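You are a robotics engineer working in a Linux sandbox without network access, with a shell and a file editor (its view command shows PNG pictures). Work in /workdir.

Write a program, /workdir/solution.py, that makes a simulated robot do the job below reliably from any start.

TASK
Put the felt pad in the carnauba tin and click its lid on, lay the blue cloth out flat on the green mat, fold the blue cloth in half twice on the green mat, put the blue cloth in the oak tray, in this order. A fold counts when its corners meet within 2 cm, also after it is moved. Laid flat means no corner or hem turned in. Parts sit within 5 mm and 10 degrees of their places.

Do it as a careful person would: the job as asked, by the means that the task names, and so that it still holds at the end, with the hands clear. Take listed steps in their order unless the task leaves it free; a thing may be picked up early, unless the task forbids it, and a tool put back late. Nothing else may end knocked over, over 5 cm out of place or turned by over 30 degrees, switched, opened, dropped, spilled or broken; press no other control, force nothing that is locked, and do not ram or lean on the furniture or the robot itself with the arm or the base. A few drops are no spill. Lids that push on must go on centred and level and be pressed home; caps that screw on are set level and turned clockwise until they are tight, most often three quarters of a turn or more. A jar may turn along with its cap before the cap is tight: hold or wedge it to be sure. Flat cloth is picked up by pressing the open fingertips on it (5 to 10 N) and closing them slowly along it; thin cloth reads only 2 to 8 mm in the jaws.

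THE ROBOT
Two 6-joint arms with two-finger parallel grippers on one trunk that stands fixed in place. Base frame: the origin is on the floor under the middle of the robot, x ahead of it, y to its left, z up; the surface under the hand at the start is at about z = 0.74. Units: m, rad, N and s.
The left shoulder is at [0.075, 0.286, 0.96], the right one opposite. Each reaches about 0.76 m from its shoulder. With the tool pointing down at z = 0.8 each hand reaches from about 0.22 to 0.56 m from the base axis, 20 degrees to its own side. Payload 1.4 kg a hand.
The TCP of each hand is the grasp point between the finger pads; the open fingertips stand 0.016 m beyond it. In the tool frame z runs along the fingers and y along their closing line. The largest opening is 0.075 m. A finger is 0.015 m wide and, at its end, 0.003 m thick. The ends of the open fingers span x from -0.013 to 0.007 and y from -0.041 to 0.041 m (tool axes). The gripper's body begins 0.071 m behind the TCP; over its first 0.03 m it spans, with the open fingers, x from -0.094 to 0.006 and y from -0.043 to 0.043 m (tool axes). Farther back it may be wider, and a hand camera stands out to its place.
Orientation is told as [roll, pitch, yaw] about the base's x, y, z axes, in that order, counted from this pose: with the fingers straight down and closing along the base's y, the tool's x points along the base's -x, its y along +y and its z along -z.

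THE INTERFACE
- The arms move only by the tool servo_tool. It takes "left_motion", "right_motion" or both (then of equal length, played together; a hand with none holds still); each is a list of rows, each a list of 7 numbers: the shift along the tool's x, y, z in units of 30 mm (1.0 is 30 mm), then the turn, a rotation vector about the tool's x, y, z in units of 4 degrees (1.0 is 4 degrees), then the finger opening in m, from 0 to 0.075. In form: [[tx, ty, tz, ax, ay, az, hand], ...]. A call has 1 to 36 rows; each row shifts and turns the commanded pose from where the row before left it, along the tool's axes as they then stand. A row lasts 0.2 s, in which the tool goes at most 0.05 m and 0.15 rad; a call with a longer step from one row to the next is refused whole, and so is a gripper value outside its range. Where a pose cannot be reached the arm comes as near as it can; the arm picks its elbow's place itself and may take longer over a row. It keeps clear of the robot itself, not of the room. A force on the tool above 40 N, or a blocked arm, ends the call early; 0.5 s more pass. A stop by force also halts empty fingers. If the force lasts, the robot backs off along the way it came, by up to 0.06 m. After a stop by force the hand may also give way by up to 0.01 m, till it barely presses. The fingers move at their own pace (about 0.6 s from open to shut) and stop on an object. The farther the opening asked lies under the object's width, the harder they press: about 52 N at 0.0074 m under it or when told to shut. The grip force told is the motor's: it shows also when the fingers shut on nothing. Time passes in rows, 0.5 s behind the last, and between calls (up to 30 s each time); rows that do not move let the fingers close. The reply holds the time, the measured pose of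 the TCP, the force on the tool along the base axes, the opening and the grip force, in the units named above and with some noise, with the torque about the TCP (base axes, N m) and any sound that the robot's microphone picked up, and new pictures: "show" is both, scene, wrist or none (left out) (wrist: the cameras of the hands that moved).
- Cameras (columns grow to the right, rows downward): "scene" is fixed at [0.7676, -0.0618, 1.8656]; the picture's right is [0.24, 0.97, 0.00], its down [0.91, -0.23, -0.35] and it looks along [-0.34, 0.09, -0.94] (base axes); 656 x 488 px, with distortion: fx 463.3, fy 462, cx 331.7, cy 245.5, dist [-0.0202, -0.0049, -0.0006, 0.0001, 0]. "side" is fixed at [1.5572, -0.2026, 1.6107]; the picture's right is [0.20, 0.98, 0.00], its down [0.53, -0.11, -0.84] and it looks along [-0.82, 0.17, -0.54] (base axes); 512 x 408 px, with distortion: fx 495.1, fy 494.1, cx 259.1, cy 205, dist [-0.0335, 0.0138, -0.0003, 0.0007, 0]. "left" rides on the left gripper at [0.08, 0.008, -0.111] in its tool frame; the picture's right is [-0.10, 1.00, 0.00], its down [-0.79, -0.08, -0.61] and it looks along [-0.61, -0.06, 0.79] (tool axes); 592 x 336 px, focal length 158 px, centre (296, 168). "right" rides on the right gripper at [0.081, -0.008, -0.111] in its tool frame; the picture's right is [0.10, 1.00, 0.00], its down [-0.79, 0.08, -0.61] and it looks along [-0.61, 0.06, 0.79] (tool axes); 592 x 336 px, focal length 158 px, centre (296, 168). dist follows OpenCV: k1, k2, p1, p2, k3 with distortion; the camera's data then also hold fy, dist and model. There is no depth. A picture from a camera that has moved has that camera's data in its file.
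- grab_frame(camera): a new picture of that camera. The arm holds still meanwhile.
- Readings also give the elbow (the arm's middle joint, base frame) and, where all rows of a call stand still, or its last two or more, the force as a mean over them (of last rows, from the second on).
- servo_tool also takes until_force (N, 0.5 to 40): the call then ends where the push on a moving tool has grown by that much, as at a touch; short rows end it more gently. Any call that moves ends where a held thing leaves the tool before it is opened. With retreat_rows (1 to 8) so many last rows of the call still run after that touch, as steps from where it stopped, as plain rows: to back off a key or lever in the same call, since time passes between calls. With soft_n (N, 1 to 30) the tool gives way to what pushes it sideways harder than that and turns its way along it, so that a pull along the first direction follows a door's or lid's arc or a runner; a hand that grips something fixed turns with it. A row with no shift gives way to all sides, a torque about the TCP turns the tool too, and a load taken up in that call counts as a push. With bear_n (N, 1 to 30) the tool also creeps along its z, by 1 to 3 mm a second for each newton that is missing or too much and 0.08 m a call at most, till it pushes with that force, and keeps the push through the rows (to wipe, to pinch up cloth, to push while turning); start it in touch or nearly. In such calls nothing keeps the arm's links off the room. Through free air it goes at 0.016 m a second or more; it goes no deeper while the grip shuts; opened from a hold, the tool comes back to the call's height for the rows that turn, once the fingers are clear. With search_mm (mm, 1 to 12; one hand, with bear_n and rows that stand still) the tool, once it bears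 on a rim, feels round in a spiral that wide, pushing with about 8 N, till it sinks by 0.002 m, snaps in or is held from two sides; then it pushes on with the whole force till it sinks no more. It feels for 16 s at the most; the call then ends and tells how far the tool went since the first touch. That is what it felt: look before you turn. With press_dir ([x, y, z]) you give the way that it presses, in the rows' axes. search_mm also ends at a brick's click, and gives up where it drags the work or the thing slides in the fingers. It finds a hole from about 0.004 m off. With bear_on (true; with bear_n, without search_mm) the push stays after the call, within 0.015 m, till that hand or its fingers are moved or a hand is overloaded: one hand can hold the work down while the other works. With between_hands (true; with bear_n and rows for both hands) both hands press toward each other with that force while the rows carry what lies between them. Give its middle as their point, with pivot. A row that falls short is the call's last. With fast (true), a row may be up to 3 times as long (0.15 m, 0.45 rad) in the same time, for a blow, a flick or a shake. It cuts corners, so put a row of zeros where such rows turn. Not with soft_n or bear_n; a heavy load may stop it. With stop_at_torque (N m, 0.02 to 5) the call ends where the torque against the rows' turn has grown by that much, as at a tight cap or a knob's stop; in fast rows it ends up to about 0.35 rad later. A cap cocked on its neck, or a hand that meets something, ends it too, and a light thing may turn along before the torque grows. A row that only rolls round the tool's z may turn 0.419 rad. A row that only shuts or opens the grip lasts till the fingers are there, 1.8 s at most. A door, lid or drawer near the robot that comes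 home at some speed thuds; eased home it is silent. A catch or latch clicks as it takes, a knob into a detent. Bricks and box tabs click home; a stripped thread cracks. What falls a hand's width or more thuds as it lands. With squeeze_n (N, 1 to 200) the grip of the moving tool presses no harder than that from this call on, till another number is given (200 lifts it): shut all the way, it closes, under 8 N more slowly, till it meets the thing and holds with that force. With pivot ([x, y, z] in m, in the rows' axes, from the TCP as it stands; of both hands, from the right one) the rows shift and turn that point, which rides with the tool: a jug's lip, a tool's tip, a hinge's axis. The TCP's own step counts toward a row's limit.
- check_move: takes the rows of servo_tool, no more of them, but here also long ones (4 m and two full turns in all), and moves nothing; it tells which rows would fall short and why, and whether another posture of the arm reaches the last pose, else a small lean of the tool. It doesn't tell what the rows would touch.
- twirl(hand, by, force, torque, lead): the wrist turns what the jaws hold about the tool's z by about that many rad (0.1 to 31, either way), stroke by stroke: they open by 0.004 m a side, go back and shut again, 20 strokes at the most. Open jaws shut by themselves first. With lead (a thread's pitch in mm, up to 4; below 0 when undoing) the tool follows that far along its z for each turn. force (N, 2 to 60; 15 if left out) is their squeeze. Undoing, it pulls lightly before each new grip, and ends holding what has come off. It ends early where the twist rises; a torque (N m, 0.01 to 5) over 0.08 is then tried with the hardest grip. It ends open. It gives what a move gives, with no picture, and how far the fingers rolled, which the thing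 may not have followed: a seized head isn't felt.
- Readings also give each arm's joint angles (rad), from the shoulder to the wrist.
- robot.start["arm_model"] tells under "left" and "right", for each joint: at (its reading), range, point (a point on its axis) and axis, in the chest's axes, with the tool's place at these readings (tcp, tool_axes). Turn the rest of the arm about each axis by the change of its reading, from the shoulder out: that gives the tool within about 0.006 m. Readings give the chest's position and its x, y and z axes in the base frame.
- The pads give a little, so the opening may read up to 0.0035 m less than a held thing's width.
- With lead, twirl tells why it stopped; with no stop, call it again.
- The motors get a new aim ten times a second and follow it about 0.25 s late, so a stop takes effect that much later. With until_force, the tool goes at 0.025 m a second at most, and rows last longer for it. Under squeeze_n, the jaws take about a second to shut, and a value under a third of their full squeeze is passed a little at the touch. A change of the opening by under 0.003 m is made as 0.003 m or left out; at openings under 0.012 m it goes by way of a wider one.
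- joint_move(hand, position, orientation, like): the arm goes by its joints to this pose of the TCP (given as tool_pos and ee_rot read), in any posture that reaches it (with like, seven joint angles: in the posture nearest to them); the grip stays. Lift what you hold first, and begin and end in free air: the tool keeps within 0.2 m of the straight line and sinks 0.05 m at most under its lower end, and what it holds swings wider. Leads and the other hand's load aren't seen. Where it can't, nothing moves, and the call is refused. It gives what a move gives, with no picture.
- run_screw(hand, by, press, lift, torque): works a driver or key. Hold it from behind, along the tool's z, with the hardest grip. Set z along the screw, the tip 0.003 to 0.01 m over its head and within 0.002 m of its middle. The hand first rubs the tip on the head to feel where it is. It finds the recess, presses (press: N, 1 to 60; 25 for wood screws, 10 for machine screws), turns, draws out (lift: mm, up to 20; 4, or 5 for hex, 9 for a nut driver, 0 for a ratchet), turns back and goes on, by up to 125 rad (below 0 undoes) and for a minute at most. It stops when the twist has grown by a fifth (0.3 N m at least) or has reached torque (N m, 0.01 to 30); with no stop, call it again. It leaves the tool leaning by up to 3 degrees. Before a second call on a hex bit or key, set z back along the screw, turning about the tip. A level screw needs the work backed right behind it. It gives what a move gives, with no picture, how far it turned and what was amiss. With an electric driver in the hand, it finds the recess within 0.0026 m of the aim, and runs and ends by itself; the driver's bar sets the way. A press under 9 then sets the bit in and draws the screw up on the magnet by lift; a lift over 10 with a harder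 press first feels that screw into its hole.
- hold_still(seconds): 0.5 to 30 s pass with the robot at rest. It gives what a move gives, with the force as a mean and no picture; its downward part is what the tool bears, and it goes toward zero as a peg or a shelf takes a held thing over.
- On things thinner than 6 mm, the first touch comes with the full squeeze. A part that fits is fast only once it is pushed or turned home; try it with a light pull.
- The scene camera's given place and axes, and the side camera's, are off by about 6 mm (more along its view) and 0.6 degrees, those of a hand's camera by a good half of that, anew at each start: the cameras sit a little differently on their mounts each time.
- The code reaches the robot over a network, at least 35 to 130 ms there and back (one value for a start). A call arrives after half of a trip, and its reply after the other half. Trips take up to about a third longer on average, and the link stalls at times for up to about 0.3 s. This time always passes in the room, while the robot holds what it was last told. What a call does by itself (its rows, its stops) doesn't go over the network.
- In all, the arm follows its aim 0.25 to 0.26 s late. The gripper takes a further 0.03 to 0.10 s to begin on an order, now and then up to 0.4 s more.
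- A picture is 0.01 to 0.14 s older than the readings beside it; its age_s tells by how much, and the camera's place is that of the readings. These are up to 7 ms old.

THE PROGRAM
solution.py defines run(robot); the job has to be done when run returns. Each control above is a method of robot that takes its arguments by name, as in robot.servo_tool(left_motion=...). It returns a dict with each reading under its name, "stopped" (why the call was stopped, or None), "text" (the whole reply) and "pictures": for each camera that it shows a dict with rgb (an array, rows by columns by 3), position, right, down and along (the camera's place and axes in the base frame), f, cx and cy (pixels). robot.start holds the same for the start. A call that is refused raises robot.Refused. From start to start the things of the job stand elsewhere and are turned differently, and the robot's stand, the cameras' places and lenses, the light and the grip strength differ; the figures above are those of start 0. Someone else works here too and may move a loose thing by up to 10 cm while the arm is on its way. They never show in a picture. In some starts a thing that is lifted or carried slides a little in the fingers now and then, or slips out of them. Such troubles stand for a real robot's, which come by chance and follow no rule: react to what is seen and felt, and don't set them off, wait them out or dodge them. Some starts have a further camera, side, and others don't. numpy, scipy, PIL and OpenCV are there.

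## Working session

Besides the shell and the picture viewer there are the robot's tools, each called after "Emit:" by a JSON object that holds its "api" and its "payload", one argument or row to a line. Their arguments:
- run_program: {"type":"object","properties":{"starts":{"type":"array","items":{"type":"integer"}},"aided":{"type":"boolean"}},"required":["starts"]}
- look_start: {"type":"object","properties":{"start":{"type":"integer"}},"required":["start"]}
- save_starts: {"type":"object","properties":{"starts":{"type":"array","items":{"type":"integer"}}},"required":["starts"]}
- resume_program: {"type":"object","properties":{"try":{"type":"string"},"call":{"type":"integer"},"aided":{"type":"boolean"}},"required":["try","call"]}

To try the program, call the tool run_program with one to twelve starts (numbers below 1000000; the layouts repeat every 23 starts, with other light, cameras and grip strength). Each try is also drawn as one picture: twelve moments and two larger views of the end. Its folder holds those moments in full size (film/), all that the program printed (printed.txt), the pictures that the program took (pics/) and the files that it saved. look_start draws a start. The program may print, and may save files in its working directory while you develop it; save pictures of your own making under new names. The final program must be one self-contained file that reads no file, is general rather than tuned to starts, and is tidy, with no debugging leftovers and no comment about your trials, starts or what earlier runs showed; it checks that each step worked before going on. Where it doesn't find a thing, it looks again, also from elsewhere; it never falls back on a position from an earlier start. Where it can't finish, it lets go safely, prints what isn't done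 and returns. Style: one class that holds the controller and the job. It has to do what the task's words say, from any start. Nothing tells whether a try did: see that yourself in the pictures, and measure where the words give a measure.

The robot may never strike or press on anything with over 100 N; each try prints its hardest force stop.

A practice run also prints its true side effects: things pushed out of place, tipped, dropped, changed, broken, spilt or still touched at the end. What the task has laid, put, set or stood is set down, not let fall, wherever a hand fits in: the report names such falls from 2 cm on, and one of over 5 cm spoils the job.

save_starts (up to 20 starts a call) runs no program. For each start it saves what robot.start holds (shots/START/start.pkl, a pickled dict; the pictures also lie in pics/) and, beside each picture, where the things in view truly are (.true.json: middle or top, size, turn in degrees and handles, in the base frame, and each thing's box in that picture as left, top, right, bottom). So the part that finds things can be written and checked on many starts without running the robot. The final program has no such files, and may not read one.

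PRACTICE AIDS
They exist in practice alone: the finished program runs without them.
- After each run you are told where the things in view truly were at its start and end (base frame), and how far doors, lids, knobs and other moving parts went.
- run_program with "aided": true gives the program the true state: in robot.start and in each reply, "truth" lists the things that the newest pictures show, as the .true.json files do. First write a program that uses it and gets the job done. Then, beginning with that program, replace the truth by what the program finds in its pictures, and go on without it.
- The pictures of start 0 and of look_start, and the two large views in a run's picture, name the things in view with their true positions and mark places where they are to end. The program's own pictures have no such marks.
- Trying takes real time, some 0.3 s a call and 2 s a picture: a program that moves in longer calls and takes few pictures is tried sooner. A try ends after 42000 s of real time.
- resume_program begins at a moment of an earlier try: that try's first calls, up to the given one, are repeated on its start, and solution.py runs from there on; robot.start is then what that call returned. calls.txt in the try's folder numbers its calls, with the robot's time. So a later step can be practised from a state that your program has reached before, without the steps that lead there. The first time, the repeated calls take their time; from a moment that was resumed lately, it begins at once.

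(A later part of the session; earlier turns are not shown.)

```bash
cd /workdir && cat src/20_geom.py src/42_cloth_vision.py
```

```text
# ---------------------------------------------------------------- geometry

def turn(axis, angle):
    """Rotation about the x, y or z axis."""
    i, j = {"x": (1, 2), "y": (2, 0), "z": (0, 1)}[axis]
    matrix = np.eye(3)
    matrix[i, i] = matrix[j, j] = np.cos(angle)
    matrix[j, i], matrix[i, j] = np.sin(angle), -np.sin(angle)
    return matrix


def pose_of(point, axes):
    pose = np.eye(4)
    pose[:3, :3], pose[:3, 3] = axes, point
    return pose


def nudge(values):
    """The pose made by a shift and a rotation vector."""
    return pose_of(values[:3], cv2.Rodrigues(np.array(values[3:6], float))[0])


def placed(pose, point):
    return pose_of(point, pose[:3, :3])


def shifted(pose, shift):
    return placed(pose, pose[:3, 3] + shift)


def raised(poses, height):
    return {hand: shifted(pose, height * UP) for hand, pose in poses.items()}


def yaw_of(pose):
    """The heading of a tool, counted as if it were swung upright."""
    axes = pose[:3, :3] @ FINGERS_DOWN
    return np.arctan2(axes[1, 0] - axes[0, 1], axes[0, 0] + axes[1, 1])


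def carried(pose, points):
    return np.asarray(points) @ pose[:3, :3].T + pose[:3, 3]


def turn_between(first, second):
    return Rotation.from_matrix(first[:3, :3].T @ second[:3, :3]).as_rotvec()


def blend(first, second, part):
    axes = first[:3, :3] @ cv2.Rodrigues(turn_between(first, second) * part)[0]
    return pose_of(first[:3, 3] * (1 - part) + second[:3, 3] * part, axes)


def at_height(points, height):
    points = np.asarray(points, float)[..., :2]
    return np.concatenate([points, np.full(points.shape[:-1] + (1,), height)], axis=-1)


def length(vectors):
    return np.linalg.norm(vectors, axis=-1)


def unit(vectors):
    return vectors / (length(vectors)[..., None] + 1e-12)


def heading(angle):
    return np.stack([np.cos(angle), np.sin(angle)], axis=-1)


def bearing(vector):
    return np.arctan2(vector[..., 1], vector[..., 0])


def wrapped(angle, period=2 * np.pi):
    return (angle + period / 2) % period - period / 2


def from_frame(frame, points):
    """Points told in a frame (x, y, yaw) on the table, as places on the table."""
    return np.asarray(points) @ turn("z", frame[2])[:2, :2].T + frame[:2]


def into_frame(frame, points):
    return (np.asarray(points)[..., :2] - frame[:2]) @ turn("z", frame[2])[:2, :2]


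def rectangle(frame, size):
    """Corners in the order near right, far right, far left, near left (at yaw 0)."""
    return from_frame(frame, np.array([[-1, -1], [1, -1], [1, 1], [-1, 1]]) * np.asarray(size) / 2)


def line_between(poses):
    """The middle, bearing and length of the line from the right hand's pose to the left's."""
    left, right = (poses[hand][:2, 3] for hand in SIDE)
    return (left + right) / 2, bearing(left - right), length(left - right)


def sides_of(corners):
    return zip(corners, np.roll(corners, -1, axis=0))


def side_lengths(corners):
    return length(np.roll(corners, -1, axis=0) - corners)


def aside(first, second, points):
    """How far points lie to the left of the line from first to second."""
    return (points - first) @ heading(bearing(second - first) + np.pi / 2)


# ---------------------------------------------------------------- arms

def shoulder(hand):
    return np.array([0.06, 0.3 * SIDE[hand], 0.96])


def arm_pose(hand, joints):
    side = SIDE[hand]
    slopes = np.array([joints[1], joints[1] + joints[2] - ELBOW_SET, joints[1:4].sum()])
    links = np.array([UPPER_ARM, FOREARM, WRIST])
    swing = turn("z", -side * joints[0])
    wrist = swing @ [0.02 + links @ np.sin(slopes), 0, links @ np.cos(slopes)]
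    axes = (swing @ turn("y", slopes[2] - np.pi) @ turn("x", side * (joints[4] - np.pi / 2))
            @ turn("z", side * joints[5]) @ FINGERS_DOWN)
    return pose_of(shoulder(hand) + wrist + axes @ TIP_FROM_WRIST, axes)


def arm_joints(hand, pose):
    side = SIDE[hand]
    wrist = carried(pose, -TIP_FROM_WRIST) - shoulder(hand)
    swing = bearing(wrist)
    axes = turn("z", -swing) @ pose[:3, :3] @ FINGERS_DOWN
    lean = -np.arctan2(axes[0, 2], axes[2, 2])
    tilt = -np.arcsin(np.clip(axes[1, 2], -1, 1))
    roll = np.arctan2(axes[1, 0], axes[1, 1])
    out = length(wrist[:2]) - 0.02 - WRIST * np.sin(lean)
    up = wrist[2] + WRIST * np.cos(lean)
    cosine = (out ** 2 + up ** 2 - UPPER_ARM ** 2 - FOREARM ** 2) / (2 * UPPER_ARM * FOREARM)
    bend = np.arccos(np.clip(cosine, -1, 1))
    lift = np.arctan2(out, up) - np.arctan2(FOREARM * np.sin(bend), UPPER_ARM + FOREARM * np.cos(bend))
    elbow = bend + ELBOW_SET
    return np.array([-side * swing, lift, elbow, np.pi - lean - lift - elbow,
                     np.pi / 2 + side * tilt, side * roll])


def reaches(hand, pose):
    joints = arm_joints(hand, pose)
    return bool((joints > JOINTS_LOW).all() and (joints < JOINTS_HIGH).all())


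def within_limits(hand, pose):
    joints, low = arm_joints(hand, pose), JOINTS_LOW - JOINTS_SPARE
    drawn_in = max(0, low[2] - joints[2]) * np.array([0, -0.5, 1, -0.5, 0, 0])
    return arm_pose(hand, np.clip(joints + drawn_in, low, JOINTS_HIGH + JOINTS_SPARE))


def has_room(pose):
    """Whether a hand and its camera keep clear of the bench and of the robot's chest."""
    (x, y, z), camera = pose[:3, 3], carried(pose, HAND_CAMERA)
    off_chest = z > 0.9 or ((x > 0.235 or abs(y) > 0.48) and (camera[0] > 0.183 or abs(camera[1]) > 0.48))
    return off_chest and camera[2] > TABLE + 0.03


def true_pose(hand, joints, errors):
    """Where the hand is when its joints read so."""
    wrist_load = 1.3 * np.sin(joints[1:4].sum())
    elbow_load = wrist_load + 5 * np.sin(joints[1] + joints[2] - ELBOW_SET)
    shoulder_load = elbow_load + 8 * np.sin(joints[1])
    sag = [0, errors[6] * shoulder_load, errors[7] * elbow_load,
           errors[8] * wrist_load + errors[9] * np.tanh(10 * wrist_load), 0, 0]
    pose = shifted(arm_pose(hand, joints + errors[:6] + sag), -shoulder(hand))
    return shifted(nudge(errors[10:16]) @ pose, shoulder(hand))


def pushing(hand, pose, force):
    """The aim at which the soft joints bear on the fingertips with this force, and with no other."""
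    joints = arm_joints(hand, pose)
    levers = [(arm_pose(hand, joints + 1e-4 * step) - arm_pose(hand, joints))[:3, 3] / 1e-4 for step in np.eye(6)]
    return arm_pose(hand, joints + np.array(levers) @ force / JOINT_STIFFNESS)


def pressed(poses, force):
    return {hand: pushing(hand, pose, -force * UP) for hand, pose in poses.items()}


def row_between(first, second, opening):
    """The row of servo_tool that leads from one pose to the next."""
    tcp = [0, 0, -TIP_BEYOND_TCP]
    shift = (carried(second, tcp) - carried(first, tcp)) @ first[:3, :3]
    return np.r_[shift / ROW_SHIFT, turn_between(first, second) / ROW_TURN, np.clip(opening, 0, OPEN)].tolist()


def rows_between(first, second, speed):
    return 1 + int(max(length(second[:3, 3] - first[:3, 3]) / (speed * ROW_TIME),
                       length(turn_between(first, second)) / 0.14))


def calmed(track):
    """A track of (pose, opening) averaged over one swing of the hanging cloth, so that it sets off none."""
    track = track[:1] + track + track[-1:] * 2
    points = ndimage.uniform_filter1d([pose[:3, 3] for pose, _ in track], 5, axis=0, mode="nearest")
    return [(placed(pose, point), opening) for (pose, opening), point in zip(track, points)]


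def outward(hand, point):
    return bearing(np.asarray(point)[:2] - shoulder(hand)[:2])


def leaning(point, yaw, lean):
    """Fingertips level with each other, leaning from straight down toward the heading yaw."""
    return pose_of(point, turn("z", yaw) @ turn("y", -lean) @ FINGERS_DOWN)


def turned(pose, angle):
    return pose_of(pose[:3, 3], turn("z", angle) @ pose[:3, :3])


def tilted(pose, toward, angle):
    return pose_of(pose[:3, 3], turn("z", toward) @ turn("y", -angle) @ turn("z", -toward) @ pose[:3, :3])



def facing(hand, frame, offset, lean, tilt):
    """A pose ahead, inward and up from a frame, with the fingers leaning inward and tilted ahead."""
    point = at_height(from_frame(frame, [offset[0], -SIDE[hand] * offset[1]]), TABLE + offset[2])
    return tilted(leaning(point, frame[2] - SIDE[hand] * np.pi / 2, lean), frame[2], tilt)

# ---------------------------------------------------------------- the cloth in pictures

def cloth_outline(view, mat):
    """Places 2 mm apart round the cloth, anticlockwise; None if it does not show."""
    places = grid(mat[:2] + [0.0, 0.05], 0.6, 0.002)
    blue = (from_above(view, "blue", places, TABLE + 0.003) > BLUE) & (into_frame(mat, places)[..., 0] > -MAT / 2 - 0.05)
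    mask = largest_patch(morph(morph(blue, cv2.MORPH_OPEN, 1), cv2.MORPH_CLOSE, 5))
    if mask.sum() < 1000:
        return None
    line = ndimage.gaussian_filter1d(outlines(mask)[0], 1.5, axis=0, mode="wrap")
    line = places[0, 0] + 0.002 * line[:, ::-1]
    along = np.cumsum(length(line - np.roll(line, 1, axis=0)))
    steps = np.arange(0, along[-1], 0.002)
    return np.stack([np.interp(steps, along, part, period=along[-1]) for part in line.T], axis=-1)


def spread_of(outline):
    """The share of the cloth's area that its outline covers."""
    return cv2.contourArea(outline.astype(np.float32)) / CLOTH ** 2


def tips_of(outline):
    """Where the outline juts out: place, inner angle and the way inward."""
    ahead = unit(np.roll(outline, -20, axis=0) - np.roll(outline, -4, axis=0))
    behind = unit(np.roll(outline, 20, axis=0) - np.roll(outline, 4, axis=0))
    angles = (bearing(behind) - bearing(ahead)) % (2 * np.pi)
    chords = length(np.roll(outline, -14, axis=0) - np.roll(outline, 14, axis=0))
    sharpest = (chords == ndimage.minimum_filter1d(chords, 21, mode="wrap")) & (angles < 2.6)
    return [Tip(outline[index], angles[index], heading(bearing(ahead[index]) + angles[index] / 2))
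            for index in np.flatnonzero(sharpest)]


def near_any(tip, places):
    return any(length(tip.place - place) < 0.06 for place in places)


def pairs_of(outline, spent):
    """Pairs of tips for the two hands, first those that are most like neighbouring corners.

    Tips at places that are spent count less. Each pair tells whether the cloth lies beyond it.
    """
    pairs = []
    for left, right in permutations(tips_of(outline), 2):
        hem, bulge = left.place - right.place, aside(left.place, right.place, outline)
        if abs(bearing(hem) - np.pi / 2) < 1.3 and 0.18 < length(hem) < 1.12 * CLOTH:
            flaws = (abs(length(hem) - CLOTH) + min(bulge.max(), -bulge.min()) + 0.01 * (bulge.mean() < 0)
                     + 0.04 * (abs(left.angle - np.pi / 2) + abs(right.angle - np.pi / 2))
                     + 0.02 * (near_any(left, spent) + near_any(right, spent)) ** 3)
            pairs.append((flaws, {"left": left, "right": right}, bulge.mean() > 0))
    limit = 0.3 if spread_of(outline) > 0.6 else 0.19
    return [(tips, beyond) for flaws, tips, beyond in sorted(pairs, key=lambda pair: pair[0]) if flaws < limit]


def four_corners(outline):
    """Corners of the four straight sides that fit the outline, and how far it strays from them."""
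    box = cv2.boxPoints(cv2.minAreaRect(outline.astype(np.float32) * 1000)) / 1000
    corners = box[np.argsort(bearing(box - box.mean(axis=0)))].astype(float)
    corners = np.roll(corners, -np.argmax([unit(second - first)[0] for first, second in sides_of(corners)]), axis=0)
    for _ in range(3):
        gaps = abs(np.array([aside(first, second, outline) for first, second in sides_of(corners)]))
        lines = []
        for side in range(4):
            points = outline[gaps.argmin(axis=0) == side].astype(np.float32) * 1000
            if len(points) < 10:
                return corners, CLOTH
            dx, dy, x, y = cv2.fitLine(points, cv2.DIST_L1, 0, 0.01, 0.01).ravel()
            lines.append([dy, -dx, (dx * y - dy * x) / 1000])
        crossings = np.cross(np.roll(lines, 1, axis=0), lines)
        if abs(crossings[:, 2]).min() < 0.5:
            return corners, CLOTH
        corners = (crossings[:, :2] / crossings[:, 2:]).astype(float)
    return corners, max(gaps.min(axis=0).max(), 0.7 * length(outline[:, None] - corners).min(axis=0).max())


def corner_tip(corners, index):
    ways = unit(corners[[index - 1, (index + 1) % 4]] - corners[index])
    return Tip(corners[index], np.pi / 2, unit(ways.sum(axis=0)))


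def side_middle(view, first, second):
    """The middle of a side of the cloth: at the woven stripe next to halfway, where one shows."""
    middle, along = (first + second) / 2, unit(second - first)
    steps, depths = np.arange(-0.024, 0.0241, 0.001), np.linspace(0.008, 0.03, 12)
    places = middle + steps[:, None, None] * along + depths[:, None] * heading(bearing(along) + np.pi / 2)
    light = sample(view["rgb"][..., 0], project(view, at_height(places, TABLE + 0.004))).mean(axis=1)
    light = ndimage.gaussian_filter1d(light, 2)
    return middle + steps[light.argmax()] * along * (light.max() > 1.15 * np.median(light))


def halving_line(view, corners):
    """A tip for each hand at the middles of the left and right sides, such that the hands face each other."""
    right, left = side_middle(view, *corners[:2]), side_middle(view, *corners[2:])
    across = unit(right - left)
    return {"left": Tip(left, np.pi, across, bearing(across)), "right": Tip(right, np.pi, -across, bearing(-across))}


def outer_corners(view, tip, height, fan=0.5):
    """The two of the cloth's own corners that lie farthest to either side of a tip of several layers."""
    places = grid(tip.place, 0.07, 0.001)
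    mask = largest_patch(morph(from_above(view, "blue", places, height) > 0.7 * BLUE, cv2.MORPH_CLOSE, 3))
    if not mask.any():
        raise RuntimeError("the corner of the cloth was not found")
    ways = heading(bearing(-tip.inward) + np.array([-fan, fan]))
    return places[mask][(places[mask] @ ways.T).argmax(axis=0)]


def between_corners(view, corners, hand):
    """The place halfway between the two corners on a hand's side, as its camera shows them."""
    tips = [corner_tip(corners, index) for index in ((2, 3) if hand == "left" else (0, 1))]
    return np.mean([outer_corners(view, tip, TABLE + 0.003) for tip in tips], axis=(0, 1))


def top_corner(view, corners, height):
    """How well the stripes on the folded cloth match a flat quarter of it, and where they put its own corner."""
    stripes = np.exp(-((abs(np.arange(-0.068, 0.069, 0.002)) - CLOTH / 12) / 0.003) ** 2).astype(np.float32)
    fits = []
    for angle in bearing(corners[0] - corners[2]) - np.pi / 4 + np.linspace(-0.2, 0.2, 17):
        frame = np.r_[corners.mean(axis=0), angle]
        places = at_height(from_frame(frame, grid([0, 0], 0.094, 0.002)), height)
        light = np.nan_to_num(sample(view["rgb"][..., 0], project(view, places)))
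        scores = cv2.matchTemplate(cv2.morphologyEx(light, cv2.MORPH_TOPHAT, disc(3)),
                                   np.maximum.outer(stripes, stripes), cv2.TM_CCOEFF_NORMED)
        shift = 0.002 * np.array(np.unravel_index(scores.argmax(), scores.shape)) - 0.026
        fits.append((scores.max(), from_frame(frame, shift + CLOTH / 4 - 0.006)))
    return max(fits, key=lambda fit: fit[0])


def shortfalls(outline):
    """How far the outline stays short of each of its four corners."""
    return length(outline[:, None] - four_corners(outline)[0]).min(axis=0)


def shear_of(corners):
    """How far the near side of a parallelogram is offset along the far one."""
    return (length(corners[3] - corners[1]) - length(corners[2] - corners[0])) / np.sqrt(2)


def is_open(outline):
    """Whether all four sides of the cloth show, whatever its corners do."""
    return spread_of(outline) > 0.78 and abs(side_lengths(four_corners(outline)[0]) - CLOTH).max() < 0.05


def misshape(outline, size):
    """How far an outline is from a rectangle of this size along x and y."""
    corners, stray = four_corners(outline)
    return max(stray, abs(side_lengths(corners) - np.tile(size, 2)).max() / 2)
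```

```bash
cd /workdir && cat src/60_tray.py; cat dev/full.py; cat dev/batch.py; cat dev/of.py
```

```text
    def views_of(self, place, height):
        """Pictures of a place, one after the other: the scene camera's, then the right hand's from above."""
        self.park()
        yield self.look("scene")
        for shift in ([0.0, 0.0], [-0.06, 0.06], [0.0, -0.08]):
            point = at_height(place + shift, TABLE + height)
            self.travel({"right": self.nearest_to("right", leaning(point, outward("right", point), -0.4))}, rest=1)
            yield self.look("right")

    # ------------------------------------------------------------ the tray

    def see_tray(self, near):
        for view in self.views_of(near, 0.2):
            tray = find_tray(view, self.mat)
            if tray is not None:
                self.tray = tray
                return
        raise RuntimeError("the oak tray was not found")

    def wall_grip(self, goal):
        """The poses from and to which to slide the tray, by the wall that lies most in line with its middle."""
        grips = []
        for side, along in product(np.pi * np.array([0.5, 1, 1.5]), np.linspace(-0.07, 0.07, 8)):
            wall = TRAY_WALL * heading(side) + along * heading(side + np.pi / 2)
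            first, last = from_frame(self.tray, wall), from_frame(goal, wall)
            out = outward("right", (first + last) / 2)
            yaw = out + wrapped(self.tray[2] + side + np.pi / 2 - out, np.pi)
            ends = [self.reaching("right", at_height(place, TRAY_FLOOR + 0.015), yaw=yaw + angle)
                    for place, angle in ((first, 0), (last, wrapped(goal[2] - self.tray[2])))]
            if all(end is not None for end in ends):
                lever = abs(aside(first, last, from_frame(self.tray, [0.04, 0])))
                grips.append((lever + 0.3 * max(end[2, 2] for end in ends), *ends))
        if not grips:
            raise RuntimeError("the tray is out of reach")
        return min(grips, key=lambda grip: grip[0])[1:]

    def slide_tray(self, goal):
        """Slides the tray over the bench into this frame."""
        for within in (0.012, 0.016, 0.02, 0.028, 0.036):
            if length(goal[:2] - self.tray[:2]) < within and abs(wrapped(goal[2] - self.tray[2])) < 6 * within:
                return
            start, end = self.wall_grip(goal)
            self.travel({"right": shifted(start, 0.025 * UP)}, opening=0.028)
            self.settle({"right": shifted(start, 0.025 * UP)}, within=0.003)
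            self.go("right", start, speed=0.08)
            self.go("right", None, opening=0.0, squeeze_n=200)
            if self.width("right") > 0.004:
                self.go("right", end, speed=0.06, rest=2)
                self.go("right", shifted(end, np.clip(end[:3, 3] - self.tip("right"), -0.04, 0.04)), speed=0.06)
                self.go("right", self.pose("right"))
            self.let_go("right", opening=0.024)
            self.see_tray(goal[:2])
        raise RuntimeError("the tray would not slide")

    def plan_bench(self):
        """Chooses where the tray stands during the work, and over which corner of its well the cloth will come."""
        reach = from_frame(self.tray, list(product((-TRAY_OUTER, TRAY_LEDGE), (-TRAY_OUTER, TRAY_OUTER))))
        away = min(0, self.spot[1] - CLOTH / 2 - 0.045 - reach[:, 1].max())
        plans = []
        for corner, hindrance in ((-1, 0.6), (1, 0.15), (3, 0.0), (5, 0.0)):
            way = self.tray[2] + corner * np.pi / 4
            start = self.tray[0] + RUN_UP * np.cos(way)
            ahead = np.clip(start, max(self.mat[0] - 0.12, 0.35), 0.6) - start
            plans.append((abs(wrapped(way - np.pi / 2)) + hindrance + 4 * abs(ahead), ahead, corner * np.pi / 4))
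        _, ahead, self.entry = min(plans)
        to_bench_edge = min(0, self.mat[0] - MAT / 2 - 0.015 - reach[:, 0].min())
        return self.tray + [max(ahead, to_bench_edge), away, 0]

    # ------------------------------------------------------------ pad, tin and lid

    def spy(self, view, thing, near, reach):
        """The middle of the top of pad or lid, if it shows near a place."""
        for within in (reach, 0.02):
            on_tin = thing is LID and length(near - self.tin) < 0.02
            level = SEAT if on_tin else level_at(self.tray, near)
            near = find_round(view, thing, near, within, level, thing.look)
            if near is None:
                return None
        return at_height(near, level + thing.height)

    def seek(self, thing):
        middle = from_frame(self.tray, [0.07, 0])
        for view in self.views_of(middle, 0.16):
            top = self.spy(view, thing, middle, 0.3)
            if top is not None:
                return top
        raise RuntimeError(f"the {thing.name} was not found")

    def views_of_tin(self):
        for height in (0.035, 0.06):
            above = self.reaching("right", at_height(self.tin, RIM + height), 0.2)
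            if above is None:
                raise RuntimeError("the tin is out of reach")
            self.travel({"right": above}, height=above[2, 3], opening=OPEN, rest=1)
            yield self.look("right")

    def seek_tin(self):
        """Finds the open tin on the tray's ledge, and measures its place from close by."""
        ledge = from_frame(self.tray, [(TRAY_OUTER + TRAY_LEDGE) / 2, 0])
        for view in self.views_of(ledge, 0.16):
            self.tin = find_round(view, TIN, ledge, 0.12, LEDGE_TOP, TIN.look)
            for close in () if self.tin is None else self.views_of_tin():
                place = find_round(close, TIN, self.tin, 0.03, LEDGE_TOP, TIN.look)
                if place is not None:
                    self.tin = place
                    return
        raise RuntimeError("the tin was not found")

    def grip_round(self, top, opening):
        """The pose at a round thing's top that keeps the fingers off tin and walls, with a lean that suits the tin."""
        def cramped(twist):
            fingers = rectangle(np.r_[top[:2], outward("right", top) + twist], (0.024, opening + 0.01))
            walls = abs(abs(into_frame(self.tray, fingers)).max(axis=1) - TRAY_WALL) - 0.005
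            return 0.002 * abs(twist) - min(walls.min(), length(fingers - self.tin).min() - 0.034, 0.006)

        twists = sorted(np.arange(-1.5, 1.6, 0.25), key=cramped)
        for twist_at_tin, twist, lean in product((0, -0.4, -0.8, 0.8), twists, np.arange(0.1, 0.8, 0.04)):
            grip = leaning(top, outward("right", top) + twist, lean)
            at_tin = leaning(at_height(self.tin, SEAT), outward("right", self.tin) + twist_at_tin, lean)
            if all(self.can_reach("right", shifted(pose, up * UP)) for pose in (grip, at_tin) for up in (-0.02, 0.05)):
                return grip, at_tin
        raise RuntimeError("a part lies out of reach")

    def fetch(self, thing):
        """Picks pad or lid up once it stays where it was seen; the pose that holds it on the tin's seat, or None."""
        top, opening = self.seek(thing), 2 * thing.radius + 0.016
        for _ in range(5):
            grip, at_tin = self.grip_round(top, opening)
            self.travel({"right": shifted(grip, 0.012 * UP)}, height=TRAY_TOP + 0.045, opening=opening, rest=2)
            seen, top = top, self.spy(self.look("right"), thing, top[:2], 0.12)
            if top is None:
                top = self.seek(thing)
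            elif length(top - seen) < 0.008:
                break
        else:
            return None
        self.settle({"right": placed(grip, top + 0.005 * UP)})
        self.settle({"right": placed(grip, top - thing.bite * UP)}, tries=2)
        self.go("right", None, opening=0.0, squeeze_n=thing.squeeze)
        depth = top[2] - self.tip("right")[2]
        if self.holds(thing):
            self.go("right", placed(grip, at_height(top, max(top[2], TRAY_TOP + thing.height))), speed=0.1)
        if self.holds(thing):
            return shifted(at_tin, (thing.height - depth) * UP)
        self.let_go("right", opening=opening)
        return None

    def holds(self, thing):
        return -0.011 < self.width("right") - 2 * thing.radius < 0.005

    def bring(self, thing, seated):
        """Carries pad or lid over the tin; the seated pose, corrected for how it sits in the fingers, or None."""
        above = shifted(seated, 0.02 * UP)
        self.go("right", shifted(above, at_height(0.06 * unit(self.tip("right")[:2] - self.tin), 0)), above,
                speed=0.1, rest=1)
        view = self.look("right")
        tip = self.tip("right")
        middle = find_round(view, thing, tip, thing.radius / 2, tip[2] + SEAT - seated[2, 3], "felt", "metal")
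        if not self.holds(thing):
            self.let_go("right", opening=OPEN)
            return None
        return seated if middle is None else shifted(seated, at_height(tip[:2] - middle, 0))

    def release_pad(self, seated):
        """Feels for the tin's mouth with the pad, and lets go as low as the fingers can still open over the rim."""
        for miss in FEELING:
            at_rim = placed(seated, at_height(from_frame(np.r_[seated[:2, 3], yaw_of(seated)], 1.5 * miss), RIM))
            self.settle({"right": shifted(at_rim, 0.016 * UP)}, within=0.001)
            self.settle({"right": shifted(at_rim, 0.005 * UP)}, tries=2)
            if self.tip("right")[2] < RIM + 0.009:
                break
        for height in (0.009, 0.013, 0.017):
            self.go("right", None, opening=0.048)
            if self.width("right") > 0.045:
                break
            self.go("right", None, opening=0.0)
            self.settle({"right": shifted(at_rim, height * UP)}, tries=2)
        self.withdraw("right")

    def pad_is_seated(self):
        return any(find_round(view, PAD, self.tin, 0.008, WAX, PAD.look) is not None for view in self.views_of_tin())

    def stroke_rim(self, angle):
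        """Passes the shut fingers over the tin from one side, so that a pad that caught on its rim tips in."""
        over = self.nearest_to("right", leaning(at_height(self.tin, RIM + 0.007), outward("right", self.tin), 0.1))
        beside = shifted(over, at_height(0.055 * heading(yaw_of(over) + angle), 0))
        self.travel({"right": beside}, opening=0.0)
        self.go("right", over, speed=0.04)

    def put_pad_in_tin(self):
        self.seek_tin()
        for _ in range(6):
            seated = self.fetch(PAD)
            seated = None if seated is None else self.bring(PAD, seated)
            if seated is not None:
                self.release_pad(seated)
            for angle in np.pi * np.array([0, 1, 0.5, -0.5, 0]):
                if self.pad_is_seated():
                    return
                if seated is not None:
                    self.stroke_rim(angle)
        raise RuntimeError("the pad would not go into the tin")

    def seat_lid(self, seated):
        """Hooks the tilted lid over the tin's near rim and rolls it level; tells whether it sank onto its seat."""
        yaw, middle = yaw_of(seated), at_height(self.tin, SEAT + LID.height / 2)

        def held(out, up, tilt=0.0):
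            swing = tilted(pose_of(middle, np.eye(3)), yaw, tilt) @ shifted(seated, -middle)
            return shifted(swing, at_height(out * heading(yaw), up))

        self.go("right", held(-0.008, 0.027, 0.33))
        self.settle({"right": held(-0.008, 0.012, 0.33)})
        self.settle({"right": held(0.003, 0.011, 0.33)})
        self.go("right", held(0.008, 0.001), held(0.0, -0.005), rows=6, rest=1)
        return self.tip("right")[2] < seated[2, 3] + 0.004

    def press_home(self):
        """Bears down harder and harder until a click is heard, then eases off."""
        pose = self.pose("right")
        for force in range(9, 46, 4):
            if self.clicked or not self.go("right", pushing("right", pose, -force * UP), rows=2):
                break
        self.go("right", pose, rows=3)

    def put_lid_on(self):
        for _ in range(5):
            seated, self.clicked = self.fetch(LID), False
            for miss in FEELING:
                aim = None if seated is None else self.bring(LID, seated)
                if aim is None:
                    break
                if self.seat_lid(shifted(aim, turn("z", yaw_of(aim)) @ at_height(miss, 0))) or self.clicked:
                    self.press_home()
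                if self.clicked:
                    break
                self.go("right", shifted(aim, 0.03 * UP), speed=0.08)
            else:
                in_well = shifted(seated, at_height(self.tray[:2] - self.tin, TRAY_FLOOR - SEAT))
                self.travel({"right": self.nearest_to("right", in_well)}, height=RIM + 0.03, speed=0.1)
            self.let_go("right", opening=OPEN)
            if self.clicked and any(self.spy(view, LID, self.tin, 0.02) is not None for view in self.views_of_tin()):
                return
        raise RuntimeError("the lid would not click on")

from harness import *
def run_no(): return int(os.path.basename(os.getcwd())[:3])
def S(x): return str((np.asarray(x)*1000).round().astype(int).tolist()).replace(' ','')
def inside(*names): return next((f.name for f in traceback.extract_stack() if f.name in names),None)
def faults(v):
    t=v['truth']['blue cloth']
    if t.get('lies_open',0)<.7: return '%d%%'%(100*t.get('lies_open',0))
    o=cloth_outline(v,v['mat']); c,_=four_corners(o); T=to_world(v['mat'],v['truth'],t['own_corners']); s=''
    for i in (0,3,1,2):
        k=length(T[:,:2]-c[i]).argmin(); d=length(T[k,:2]-c[i])*1000
        s+=('.' if d<16 else '%d%s'%(d,'u' if T[k,2]<TABLE+.0016 else 'o'))+('/' if i==3 else '')
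    return ('%d(%s)'%(1000*misshape(o,(CLOTH,CLOTH)),s)).replace('(../..)','')
class TimeUp(BaseException): pass
class Lab(Dev):
    cap=1e9
    def see_cloth(s):
        o=super().see_cloth(); s.before=s.corners(); did=s.__dict__.pop('did',None)
        if did in('f1','sw'): s.half(did,o)
        elif did: s.views[-1]['tag']=did; print('OFF',s.__dict__.pop('who','')+did+faults({**s.views[-1],**s.scene}))
        if s.robot.t>s.cap and inside('flatten'): raise Exception('cap')
        return o
    def plan_lay(s,o,sp,turn):
        p=super().plan_lay(o,sp,turn); s.did='U' if turn else 'a'; return p
    def hang_out(s,*a): s.did='H'; super().hang_out(*a)
    def pull_hem(s,c,h,*a):
        s.did='P'; n=s.robot.n; super().pull_hem(c,h,*a); s.who='FN'[h[0]-2]+'!'*(s.robot.n<n+3)
    def halve(s,*a): super().halve(*a); s.did='f1'
    def pinch(s,tips,*a):
        T=s.before[:,:2]; s.nips=0; r=super().pinch(tips,*a)
        s.who=''.join((lambda d:str(d.argmin()) if d.min()<.038 else '~' if d.min()<.07 else 'x')(length(T-s.grips[h][:2,3])) for h in tips if s.grips.get(h) is not None)+'+'*(s.nips-1)+'!'*(not r)
        return r
    nips=0
    def nip(s,*a):
        s.nips+=1; r=super().nip(*a)
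        if inside('halve'):
            t=s.corners(); t=t[np.argsort(-t[:,1])]; print('OFF mid'+'WAD'*(not r)+'!'*(not s.holding(*SIDE)),*[h[0]+S((t[2*i:2*i+2,:2].mean(0)-s.tip(h)[:2])@heading(line_between(s.grips)[1]-np.pi/2)) for i,h in enumerate(SIDE)])
        if inside('stow_cloth'): print('OFF w%.1f/%.0f'%(1000*s.width('right'),s.squeeze('right')))
        return r
    def set_down(s,*h,**k):
        if inside('flatten') and not s.holding(*h): s.who=s.__dict__.get('who','')+'?'
        super().set_down(*h,**k)
    def swivel(s,*a): s.did='Q'+''.join(map(str,a[2:])) if inside('flatten') else 'sw'; super().swivel(*a)
    def flip_corner(s,c,i,sh): s.did='C'; n=s.robot.n; super().flip_corner(c,i,sh); s.who='%d'%(sh*1000)+'!'*(s.robot.n<n+3)
    def lay_out(s,t,way): s.did+='io'[int(way[-1][0][0]>way[0][0][0])]; super().lay_out(t,way)
    def order(s): a=s.half0; o=np.lexsort((a[:,2],a[:,0]>a[:,0].mean())); return o[[2,3,1,0]]
    open_side='left'
    def fold_over(s,*a,**k):
        s.half0=s.before; t=s.half0[s.order()]; s.one=length(a[0][0]-a[0][3])>.24
        if not s.one: print('OFF s',S(t[[1,2]]-t[[0,3]]))
        super().fold_over(*a,**k)
        if s.one: s.did='f1'
    def tighten(s,hands,f):
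        super().tighten(hands,f)
        if inside('scoop'):
            h=hands[0]; s.look(h,'ar'); s.views[-1]['label']='shut'; print('OFF',h[0]+'%.1f/%.0f'%(1000*s.width(h),s.squeeze(h)),*[S((c-s.tip(h))@s.pose(h)[:3,[2,0]]*[-1,1]) for c in s.corners()[s.order()] if length(c-s.tip(h))<.075])
    def settle(s,g,*a,**k):
        super().settle(g,*a,**k); who=traceback.extract_stack()[-2].name
        if who=='fold_over':
            for h in SIDE: s.look(h,'ar'); s.views[-1]['label']='lay'
            t=s.corners()[s.order()]; print('OFF e',S([e[:2]-t[length(t[:2,:2]-e[:2]).argmin(),:2] for e in s.seen[-2:][:1+s.one]]),'t%.1f'%np.arctan2(s.pose('left')[0,2],-s.pose('left')[2,2]))
        if who=='scoop': h=next(iter(g)); s.look(h,'ar'); s.views[-1]['label']='gap'; print('OFF h'+S(g[h][2,3]-.77))
    def sweep(s,*a,**k):
        r=super().sweep(*a,**k)
        if k.get('opening')==.04 and traceback.extract_stack()[-2].name=='fold_over':
            s.look('left','ar'); s.views[-1]['label']='lay'; t=s.corners()[s.order()]; print('OFF o'+S(t[2:]-t[0]))
        return r
    def see_corner(s,*a): r=super().see_corner(*a); s.seen=s.__dict__.get('seen',[])[-1:]+[r]; return r
    def half(s,tag,o):
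        s.views[-1]['tag']=tag; t=s.corners(); D=length(t[:,None]-t)
        pr=sorted([(a,b) if t[a,2]>t[b,2] else (b,a) for a in range(4) for b in range(a) if D[a,b]<.12],key=lambda p:-t[p[0],1])
        print('OFF',tag,'#%d'%s.robot.n,S([t[a]-t[b] for a,b in pr]) if tag=='f1' else '','m'+S(min(misshape(o,(CLOTH/2,CLOTH)),misshape(o,(CLOTH,CLOTH/2)))))
    def see_square(s,a):
        try: super().see_square(a)
        finally: s.views[-1]['tag']='f2'
        _,tip,d,neat=s.square; t=s.corners()[s.order()]; q=np.c_[into_frame(np.r_[t[0,:2],bearing(-tip.inward)-np.pi/4],t)[:,::SIDE[s.open_side]],t[:,2]-t[0,2]]
        if inside('line_up'): return print('OFF li',S(length(t[:,None,:2]-t[:,:2]).max()))
        print('OFF #%d'%s.robot.n,'saw',S(d),'n%.0f'%(100*neat),'s'+S(side_lengths(s.square.corners)[[3,0]]-CLOTH/2),'=%.0f/%.0f'%(length(t[:,None,:2]-t[:,:2]).max()*1000,length(t[:,None]-t).max()*1000),S(q[1:]))
    def put_lid_on(s):
        super().put_lid_on(); print('OFF t%d'%s.robot.t,S(s.true('carnauba tin lid')-s.true('carnauba wax tin')))
    def fold_twice(s,c):
        print('OFF NL #%d t%d'%(s.robot.n,s.robot.t),'z'+S(s.corners()[:,2]-TABLE),s.robot.truth['blue cloth']['lies_open'],'sk'+S(shear_of(c)))
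        try: return super().fold_twice(c)
        except RuntimeError as e: print('OFF',e); raise
    def stow_cloth(s):
        print('OFF STOW')
        try: super().stow_cloth(); print('OFF DONE t%d'%s.robot.t)
        except RuntimeError as e: print('OFF',e); raise
class Once(Lab):
    def check_square(s): pass
    def put_cloth_away(s): s.slide_tray(s.plan_bench()); s.fold_twice(s.flatten()); s.stow_cloth()
class Cloth(Once):
    def put_pad_in_tin(s): pass
    def put_lid_on(s): pass
    def tidy_up(s): pass
import sys; sys.path.insert(0,'/workdir/dev')
from full import *
class X(Lab): cap=950
def run(robot): drive(robot,lambda j:j.run(),cls=X)
import sys,glob,os
for a in sys.argv[1:]:
  for p in sorted(glob.glob(f'/workdir/runs/{a}' if '_' in a else f'/workdir/runs/{a}_*'),key=lambda p:int(p.split('start')[1])):
    r=os.path.basename(p); print(r[:3]+'/'+r.split('start')[1],' | '.join(l[4:].strip() for l in open(p+'/log.txt') if l.startswith(('OFF','RESULT EXC','Stopped'))).replace('| NL','\n   '))
```

```bash
cd /workdir && sed -n 246,268p src/70_cloth.py; python dev/of.py 204 | sed 's/ | / /g' | cut -c1-900 | grep -v '^   '
```

```text
            self.sweep(raised({each: self.pose(each) for each in SIDE}, 0.04))

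    def dress(self, outline):
        """Turns the corners of the spread cloth out and draws its hems straight and into place; gives its outline."""
        goal, pulled, flipped_at = rectangle(np.r_[self.spot, 0], CLOTH) + SKEW, np.zeros(2), np.full(4, np.inf)
        while is_open(outline):
            corners, short = four_corners(outline)[0], shortfalls(outline)
            shifts = np.clip((goal - corners)[HEMS], [[[0, -0.04]], [[-0.1, -0.04]]], [[[0.1, 0.04]], [[0, 0.04]]])
            slack = np.minimum(CLOTH - side_lengths(corners)[1::2], 0.02)
            shear = max(abs(shear_of(corners) - shear_of(goal)) - 0.003, 0)
            needs = slack + 0.25 * length(shifts).max(axis=1) + 3 * shear
            needs = (needs - 0.008 * pulled ** 2) * (short.max() < 0.018)
            hem, corner = needs.argmax(), np.argmax(short * (short < flipped_at - 0.003))
            if (0.014 if needs[hem] > 0.008 else 0.0095) < short[corner] < flipped_at[corner] - 0.003:
                flipped_at[corner] = short[corner]
                self.flip_corner(corners, corner, short[corner])
            elif needs[hem] > 0.008:
                pulled[hem] += 1
                self.pull_hem(corners, HEMS[hem], shifts[hem])
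            else:
                break
            outline = self.see_cloth()
        return outline
204/230 t92 [0,0,18] 3H50% 3x?ai70(87o./56u.) 21ao21(../51u.) 21C25(../68u.) 30Uo28(60o./50o25o) 21+ai35(60o./..) 30+ao22(63o./..) 31C21(48o./..) 21Uo35(../38o30o) 30+ai22(../59u.) 32C22(../60u.) 30Uo30(57o./35o20o) 21+ai44(45u./..) 30ao21(61o./16o.) 31C21(51o./..) 21Uo40(../44o26o) 30+ai29(.50u/53u.) 29C31(.54o/56u.) 2H31% 2~ao56% 30+ai17(.19o/34o.) 24C19(.19o/36o.) 30ai24(../37o44o) LT EXC Exception('cap')
204/231 t89 [0,0,18] 3+H37% 30ao50(48u./72u60o) 01ai11(35o./..) 16C12(37o./..) 11C12(36o./..) FP13(37o./..) 32Ui27(50o27o/38o.) 01ao13(../29o.) NP11(../34o.) 16C8(../21o.) FP10(../25o.) 32+ai12(../26o.) 15C13(../22o.) NP10(../20o.) 32Uo24(24u./51o49o) 24C23(23u./23o19o) 14C21(22u./24o19o) FP18(21u./31o22o) NP15(20u./31o21o) FP17(19u./30o22o) NP15(18u./29o21o) 10C14(20u./28o21o) 32ao22(22u./16o.) 14C22(23u./16o.) FP18(21u./25o19o) NP15(19u./24o19o) FP16(19u./22o19o) 32ao22(23u./..) 15C21(22u./.16o) FP18(21u./21o23o) NP17(19u./22o17o) FP17(20u./21o18o) 32Ui37(.31o/25o.) LT EXC Exception('cap')
204/233 t90 [0,0,18] 3H46% 3xai70(93o43o/..) 21ao15(.22o/..) 19C10(.19o/..) 14C9 NP8(.16o/..) 11C6 Q-17 FP7 NP6 
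204/235 t123 [0,0,18] xH38% ~~ai69% 23+ao9 FP5 NP3 Q-14 NP4 FP4 NP4 FP4 
204/236 t92 [0,0,18] 3+H33% ~xai56% 21ao27(../.23u) 30ai12 NP5 FP6 
204/238 t87 [0,0,18] 3+?H21% xH33% 10ai34% x0ai55% 03ao13 NP5 FP4 Q16 FP6 NP5 FP5 NP5 
204/240 t91 [0,0,18] 3H39% 31ai53% 21ao9 FP5 NP3 
204/241 t122 [0,0,18] 3H35% 30?ao33% ~~ai49% 31+ao44% xxai52% 3H39% 3xai61% 21++ao42(62o./23o.) Q44(../57o32o) 23ai12(../.26o) 17C9 NP6 FP7 NP6 FP7 10C6 
204/243 t87 [0,0,18] xH27% 20+?ao31% ~0ai60% 10+ao31(.86o/.31u) Q26(96o37u/..) 37C27(99o42o/..) 03ao18(19u54u/..) 26C20(.57u/..) 12+Uo38(../48o43o) 03+ai18(../.38o) 26C12(../.19o) 17C7 NP7 FP7 NP7 11C4 
204/244 t95 [0,0,18] xH24% ~0ai38% x0ao59% 21ai7 NP4 FP4 NP3 FP4 Q-19 FP7 NP3 FP5 
204/246 t91 [0,0,18] ~H32% ~0?ao40% 10ai44% ~0ao47% 30ai66% 3xao57% 0H38% 03+ai22(.16o/..) 15C20 NP5 FP5 Q-125(../21u.) Q27(../.19u) Q35(../31u.) Q34(../48o.) 30ai17 14C5 NP4 Q-14 NP3 FP8 NP3 FP4 
204/249 t97 [0,0,18] 3+H37% 32ao38% 3~ai51% 30ao66(26u25u/.64o) Q57(26u38o/35u.) 01+ao12 16C12 NP8 FP6 9C10 01Ui18(51o37o/..) 21C17(.33o/..) 14C18(.34o/..) FP18(20o37o/..) NP16(23o34o/..) 32ao12 FP6 NP4 FP6 Q15 NP5 FP5 
```

```bash
cd /workdir && cat src/30_vision.py src/40_tray_vision.py; cat dev/ed.py; cat build.sh
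```

```text
# ---------------------------------------------------------------- pictures

def camera_pose(picture):
    axes = np.array([picture["right"], picture["down"], picture["along"]]).T
    return pose_of(picture["position"], Rotation.from_matrix(axes).as_matrix())


def distorted(view, flat):
    k1, k2, p1, p2, k3 = view["dist"]
    x, y = flat[..., 0], flat[..., 1]
    r2 = x * x + y * y
    scale = 1 + r2 * (k1 + r2 * (k2 + r2 * k3))
    return np.stack([x * scale + 2 * p1 * x * y + p2 * (r2 + 2 * x * x),
                     y * scale + 2 * p2 * x * y + p1 * (r2 + 2 * y * y)], axis=-1)


def project(view, points):
    local = carried(np.linalg.inv(view["pose"]), points)
    flat = local[..., :2] / np.maximum(local[..., 2:], 1e-3)
    return (distorted(view, flat) if view["dist"].any() else flat) * view["focal"] + view["centre"]


def sight_lines(view, pixels):
    """Rays through the pixels, in the camera's axes."""
    seen = (np.asarray(pixels, float) - view["centre"]) / view["focal"]
    flat = seen.copy()
    for _ in range(4 if view["dist"].any() else 0):
        flat += seen - distorted(view, flat)
    return at_height(flat, 1.0)


def on_plane(view, pixels, height):
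    rays = sight_lines(view, pixels) @ view["pose"][:3, :3].T
    origin = view["pose"][:3, 3]
    return (origin + rays * (height - origin[2]) / np.minimum(rays[..., 2:], -1e-3))[..., :2]


def sample(image, pixels):
    """The image at a 2-D array of pixel places; NaN outside of it."""
    return cv2.remap(image.astype(np.float32), pixels.astype(np.float32), None, cv2.INTER_LINEAR,
                     borderMode=cv2.BORDER_CONSTANT, borderValue=(np.nan,) * 4)


def grid(middle, reach, step):
    """A square of places on the table; its rows run with x, its columns with y."""
    line = np.arange(-reach, reach + step / 2, step)
    return np.stack(np.meshgrid(line, line, indexing="ij"), axis=-1) + np.asarray(middle)[:2]


def pixel_grid(view):
    return np.moveaxis(np.indices(view["rgb"].shape[:2])[::-1], 0, -1)


def chroma(rgb):
    """Logarithms of red and of blue against green."""
    logs = np.log(cv2.GaussianBlur(rgb, (0, 0), 0.7) + 6)
    return logs[..., ::2] - logs[..., 1:2]


def disc(radius):
    return cv2.getStructuringElement(cv2.MORPH_ELLIPSE, (2 * int(radius) + 1,) * 2)


def morph(mask, operation, radius):
    return cv2.morphologyEx(mask.astype(np.uint8), operation, disc(radius)) > 0


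def largest_patch(mask):
    labels, count = ndimage.label(mask)
    return labels == 1 + np.bincount(labels.ravel())[1:].argmax() if count else mask


def outlines(mask):
    found = cv2.findContours(mask.astype(np.uint8), cv2.RETR_EXTERNAL, cv2.CHAIN_APPROX_NONE)[0]
    return [line[:, 0].astype(float) for line in sorted(found, key=len, reverse=True)]


def over_bench(view):
    places = on_plane(view, pixel_grid(view), TABLE)
    return (abs(places[..., 0] - 0.52) < 0.36) & (abs(places[..., 1] + 0.08) < 0.55)


def mat_tint(view, mat):
    """The mat's colour in this camera, found as what is greener than the bench; None if unseen."""
    colours, light, bench = chroma(view["rgb"]), view["rgb"].min(axis=2), over_bench(view)
    if bench.sum() < 2000:
        return None
    white = np.median(colours[bench & (light >= np.percentile(light[bench], 85))], axis=0)
    green = bench & (colours < white - 0.05).all(axis=2) & (light > 40)
    if mat is not None:
        green &= abs(into_frame(mat, on_plane(view, pixel_grid(view), TABLE))).max(axis=2) < MAT / 2
    return np.median(colours[green], axis=0) if green.sum() > 2500 else None


def mat_edge(view):
    """Pixels, to a fraction, where the mat borders on the bare bench."""
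    green = (length(view["colour"]) < 0.09) & over_bench(view) & (view["grey"] > 40)
    steps = np.arange(-4, 4.01, 0.25)
    found = [np.empty((0, 2))]
    for line in outlines(morph(green, cv2.MORPH_OPEN, 2)):
        if len(line) < 60:
            break
        normal = unit(np.roll(line, -4, axis=0) - np.roll(line, 4, axis=0))[:, ::-1] * [-1, 1]
        across = line[:, None] + steps[:, None] * normal[:, None]
        grey, beyond = sample(view["grey"], across), sample(view["colour"], across)[:, -3]
        dark, bright = grey[:, :5].mean(axis=1), grey[:, -6:].mean(axis=1)
        good = (bright > 1.2 * dark) & (beyond > 0.03).all(axis=1) & np.isfinite(grey).all(axis=1)
        rise = (grey[good] - dark[good, None]) / (bright - dark)[good, None]
        offset = steps[-1] + 0.125 - 0.25 * np.clip(2 * rise - 0.5, 0, 1).sum(axis=1)
        found.append(line[good] + offset[:, None] * normal[good])
    found = np.concatenate(found)
    return found[::max(1, len(found) // 70)]


def off_mat_edge(pose, rays, mat):
    """By what angle each ray of a camera passes the nearest edge of the mat."""
    corners = carried(np.linalg.inv(pose), at_height(rectangle(mat, MAT), TABLE))
    normals = np.cross(corners, np.roll(corners, -1, axis=0))
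    misses = rays @ (normals / length(normals[:, :2])[:, None]).T
    return misses[np.arange(len(rays)), abs(misses).argmin(axis=1)]


def find_mat(view):
    """The mat's frame; None unless enough of its edge shows."""
    edge = on_plane(view, mat_edge(view), TABLE)
    if len(edge) < 40:
        return None
    bounds = np.percentile(edge, [4, 96], axis=0)

    def misfit(frame):
        return abs(into_frame(frame, edge)).max(axis=1) - MAT / 2

    fits = [least_squares(misfit, [*middle, yaw], loss="cauchy", f_scale=0.004)
            for middle in (bounds[0] + MAT / 2, bounds[1] - MAT / 2) for yaw in (-0.4, 0, 0.4)]
    best = min(fits, key=lambda fit: fit.cost)
    return np.r_[best.x[:2], wrapped(best.x[2], np.pi / 2)] if np.median(abs(best.fun)) < 0.006 else None


def gripper_shape(views, expected):
    """The open gripper's pixels in its own camera, and those of its two fingertips."""
    ends, levels = [], []
    for view, (column, row) in product(views, expected.astype(int)):
        patch = cv2.resize(view["grey"][row - 18:row + 29, column - 20:column + 21], None, fx=4, fy=4,
                           interpolation=cv2.INTER_CUBIC)
        levels.append((np.percentile(patch[-20:], 10) + np.percentile(patch[:50], 25)) / 2)
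        rows, columns = np.nonzero(largest_patch(patch <= levels[-1]))
        end = np.array([columns[rows < rows.min() + 6].mean() + 0.5, rows.min()])
        ends.append(end / 4 - 0.5 + [column - 20, row - 18])
    grey = np.percentile([view["grey"] for view in views], 70, axis=0)
    body = largest_patch(morph(grey < np.percentile(levels, 70), cv2.MORPH_OPEN, 1))
    return morph(ndimage.binary_fill_holes(body), cv2.MORPH_DILATE, 4), np.median(np.reshape(ends, (-1, 2, 2)), axis=0)

# ---------------------------------------------------------------- the tray and its things in pictures

def from_above(view, name, places, height):
    """A channel of the picture at places of one height; NaN where they do not show."""
    pixels = project(view, at_height(places, height))
    values = sample(view[name], pixels)
    values[sample(view["blind"], pixels) > 0] = np.nan
    return values


def matched(image, pattern):
    return cv2.filter2D(image.astype(np.float32), -1, pattern.astype(np.float32), borderType=cv2.BORDER_CONSTANT)


def edge_votes(view, places, height, patterns):
    """For each pattern (weights, bearings of its normals) and place, how well edges of the picture run along it."""
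    logs = np.log(from_above(view, "rgb", places, height) + 10)
    slope = np.nan_to_num(cv2.Sobel(logs, -1, 0, 1, ksize=5) + 1j * cv2.Sobel(logs, -1, 1, 0, ksize=5))
    edges = (slope ** 2).sum(axis=2) / ((abs(slope) ** 2).sum(axis=2) + 100)
    return np.array([(matched(edges.real, weights * np.cos(2 * normals))
                      + matched(edges.imag, weights * np.sin(2 * normals))) / weights.sum()
                     for weights, normals in patterns])


def beyond_tray(tray, places):
    """How far places lie outside of the tray."""
    along, across = np.moveaxis(into_frame(tray, places), -1, 0)
    return np.max([along - TRAY_LEDGE, -along - TRAY_OUTER, abs(across) - TRAY_OUTER], axis=0)


def level_at(tray, place):
    """The height of what a small thing stands on there."""
    if beyond_tray(tray, place) > 0:
        return TABLE
    return LEDGE_TOP if into_frame(tray, place)[0] > TRAY_OUTER else TRAY_FLOOR


def by_wall(tray, place):
    """Whether fingers at this place would meet the tray's walls or ledge."""
    return beyond_tray(tray, place) < 0.03 and abs(into_frame(tray, place)).max() > TRAY_INNER - 0.03


def find_tray(view, mat):
    """The tray's frame (the middle of its well, heading for its ledge); None unless most of it shows."""
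    places, offset = grid(mat[:2] - [0, 0.15], 0.6, 0.004), (TRAY_LEDGE - TRAY_OUTER) / 2
    colour = from_above(view, "blue", places, LEDGE_TOP)
    wood = (colour < WOOD) & (into_frame(mat, places)[..., 0] > -MAT / 2 - 0.04)
    gaps = ndimage.label(~morph(wood, cv2.MORPH_CLOSE, 2))[0]
    wood = morph((gaps == 0) | (np.bincount(gaps.ravel()) < 3000)[gaps], cv2.MORPH_OPEN, 3)
    votes, yaws, scores = np.where(wood, 0.5, -0.5) * np.isfinite(colour), np.radians(np.arange(0, 180, 6)), []
    for yaw in yaws:
        beyond = beyond_tray(np.r_[-offset * heading(yaw), yaw], grid([0, 0], 0.24, 0.004))
        inside, around = beyond < -0.004, abs(beyond - 0.02) < 0.014
        scores.append(matched(votes, inside / inside.sum() - around / around.sum()))
    if np.max(scores) < 0.6:
        return None
    best, row, column = np.unravel_index(np.argmax(scores), np.shape(scores))
    middle, yaws = places[row, column], yaws[best] + np.radians(np.arange(-7, 8))
    places, offsets, toward = grid(middle, 0.24, 0.002), grid([0, 0], 0.17, 0.002), view["pose"][:2, 3] - middle

    def square(yaw, size, facing):
        normals = yaw + np.round((bearing(offsets) - yaw) / (np.pi / 2)) * np.pi / 2
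        weights = np.exp(-((length(offsets) * np.cos(bearing(offsets) - normals) - size) / 0.002) ** 2)
        return weights * (facing * heading(normals) @ toward >= 0), normals

    scores = sum(edge_votes(view, places, height, (square(yaw, size, facing) for yaw in yaws)) / (1 + abs(facing))
                 for height, size, facing in ((TRAY_TOP, TRAY_INNER, 0), (TRAY_TOP, TRAY_OUTER, 0),
                                              (TRAY_FLOOR, TRAY_INNER, -1), (TABLE, TRAY_OUTER, 1)))
    scores *= abs(length(places - middle) - offset) < 0.03
    best, row, column = np.unravel_index(scores.argmax(), scores.shape)
    well = places[row, column]
    return np.r_[well, yaws[best] - np.pi * ((middle - well) @ heading(yaws[best]) < 0)]


def find_round(view, thing, near, reach, level, *looks):
    """The middle of a round thing that stands near a place and whose top has one of these looks, or None."""
    places, offsets = grid(near, reach + 0.04, 0.001), grid([0, 0], 0.032, 0.001)
    rim = np.exp(-((length(offsets) - thing.radius) / 0.001) ** 2)
    foot = rim * (offsets @ (view["pose"][:2, 3] - near[:2]) > 0)
    scores = (edge_votes(view, places, level + thing.height, [(rim, bearing(offsets))])
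              + 0.4 * edge_votes(view, places, level, [(foot, bearing(offsets))]))[0]
    peaks = (scores == ndimage.maximum_filter(scores, 41)) & (scores > 0.42) & (length(places - near[:2]) < reach)
    for row, column in np.argwhere(peaks)[np.argsort(-scores[peaks])]:
        patch = np.s_[row - 2:row + 3, column - 2:column + 3]
        weights = np.maximum(scores[patch] - 0.9 * scores[row, column], 0)
        middle = np.tensordot(weights, places[patch]) / weights.sum()
        if look_of(view, middle, level + thing.height) in looks:
            return middle
    return None


def look_of(view, middle, height):
    """What a round top shows: wax (or wood), felt or metal; None if it is hidden."""
    rings = middle + np.array([0.004, 0.008, 0.012, 0.036, 0.042])[:, None, None] * heading(np.arange(0, 6.28, 0.2))
    colour, grey = (np.ma.masked_invalid(from_above(view, name, rings, height)) for name in ("blue", "grey"))
    colour, light = np.ma.median(colour[:3]), np.ma.median(grey[:3]) / np.ma.median(grey[3:])
    if grey[:3].count() < 30 or colour > BLUE:
        return None
    return "wax" if colour < -0.38 else "felt" if colour > -0.09 and light < 0.88 else "metal"


def sub(f,a,b):
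    f='/workdir/src/'+f.replace('.py','')+'.py'; s=open(f).read(); assert s.count(a)==1,(f,a,s.count(a)); open(f,'w').write(s.replace(a,b))
def between(f,a,b,new):
    f='/workdir/src/'+f.replace('.py','')+'.py'; s=open(f).read(); i=s.index(a); k=s.index(b,i+1) if b else len(s); open(f,'w').write(s[:i]+new+s[k:])
#!/bin/bash
cd /workdir; cat src/*.py > job.py; python3 -c "import job"
```

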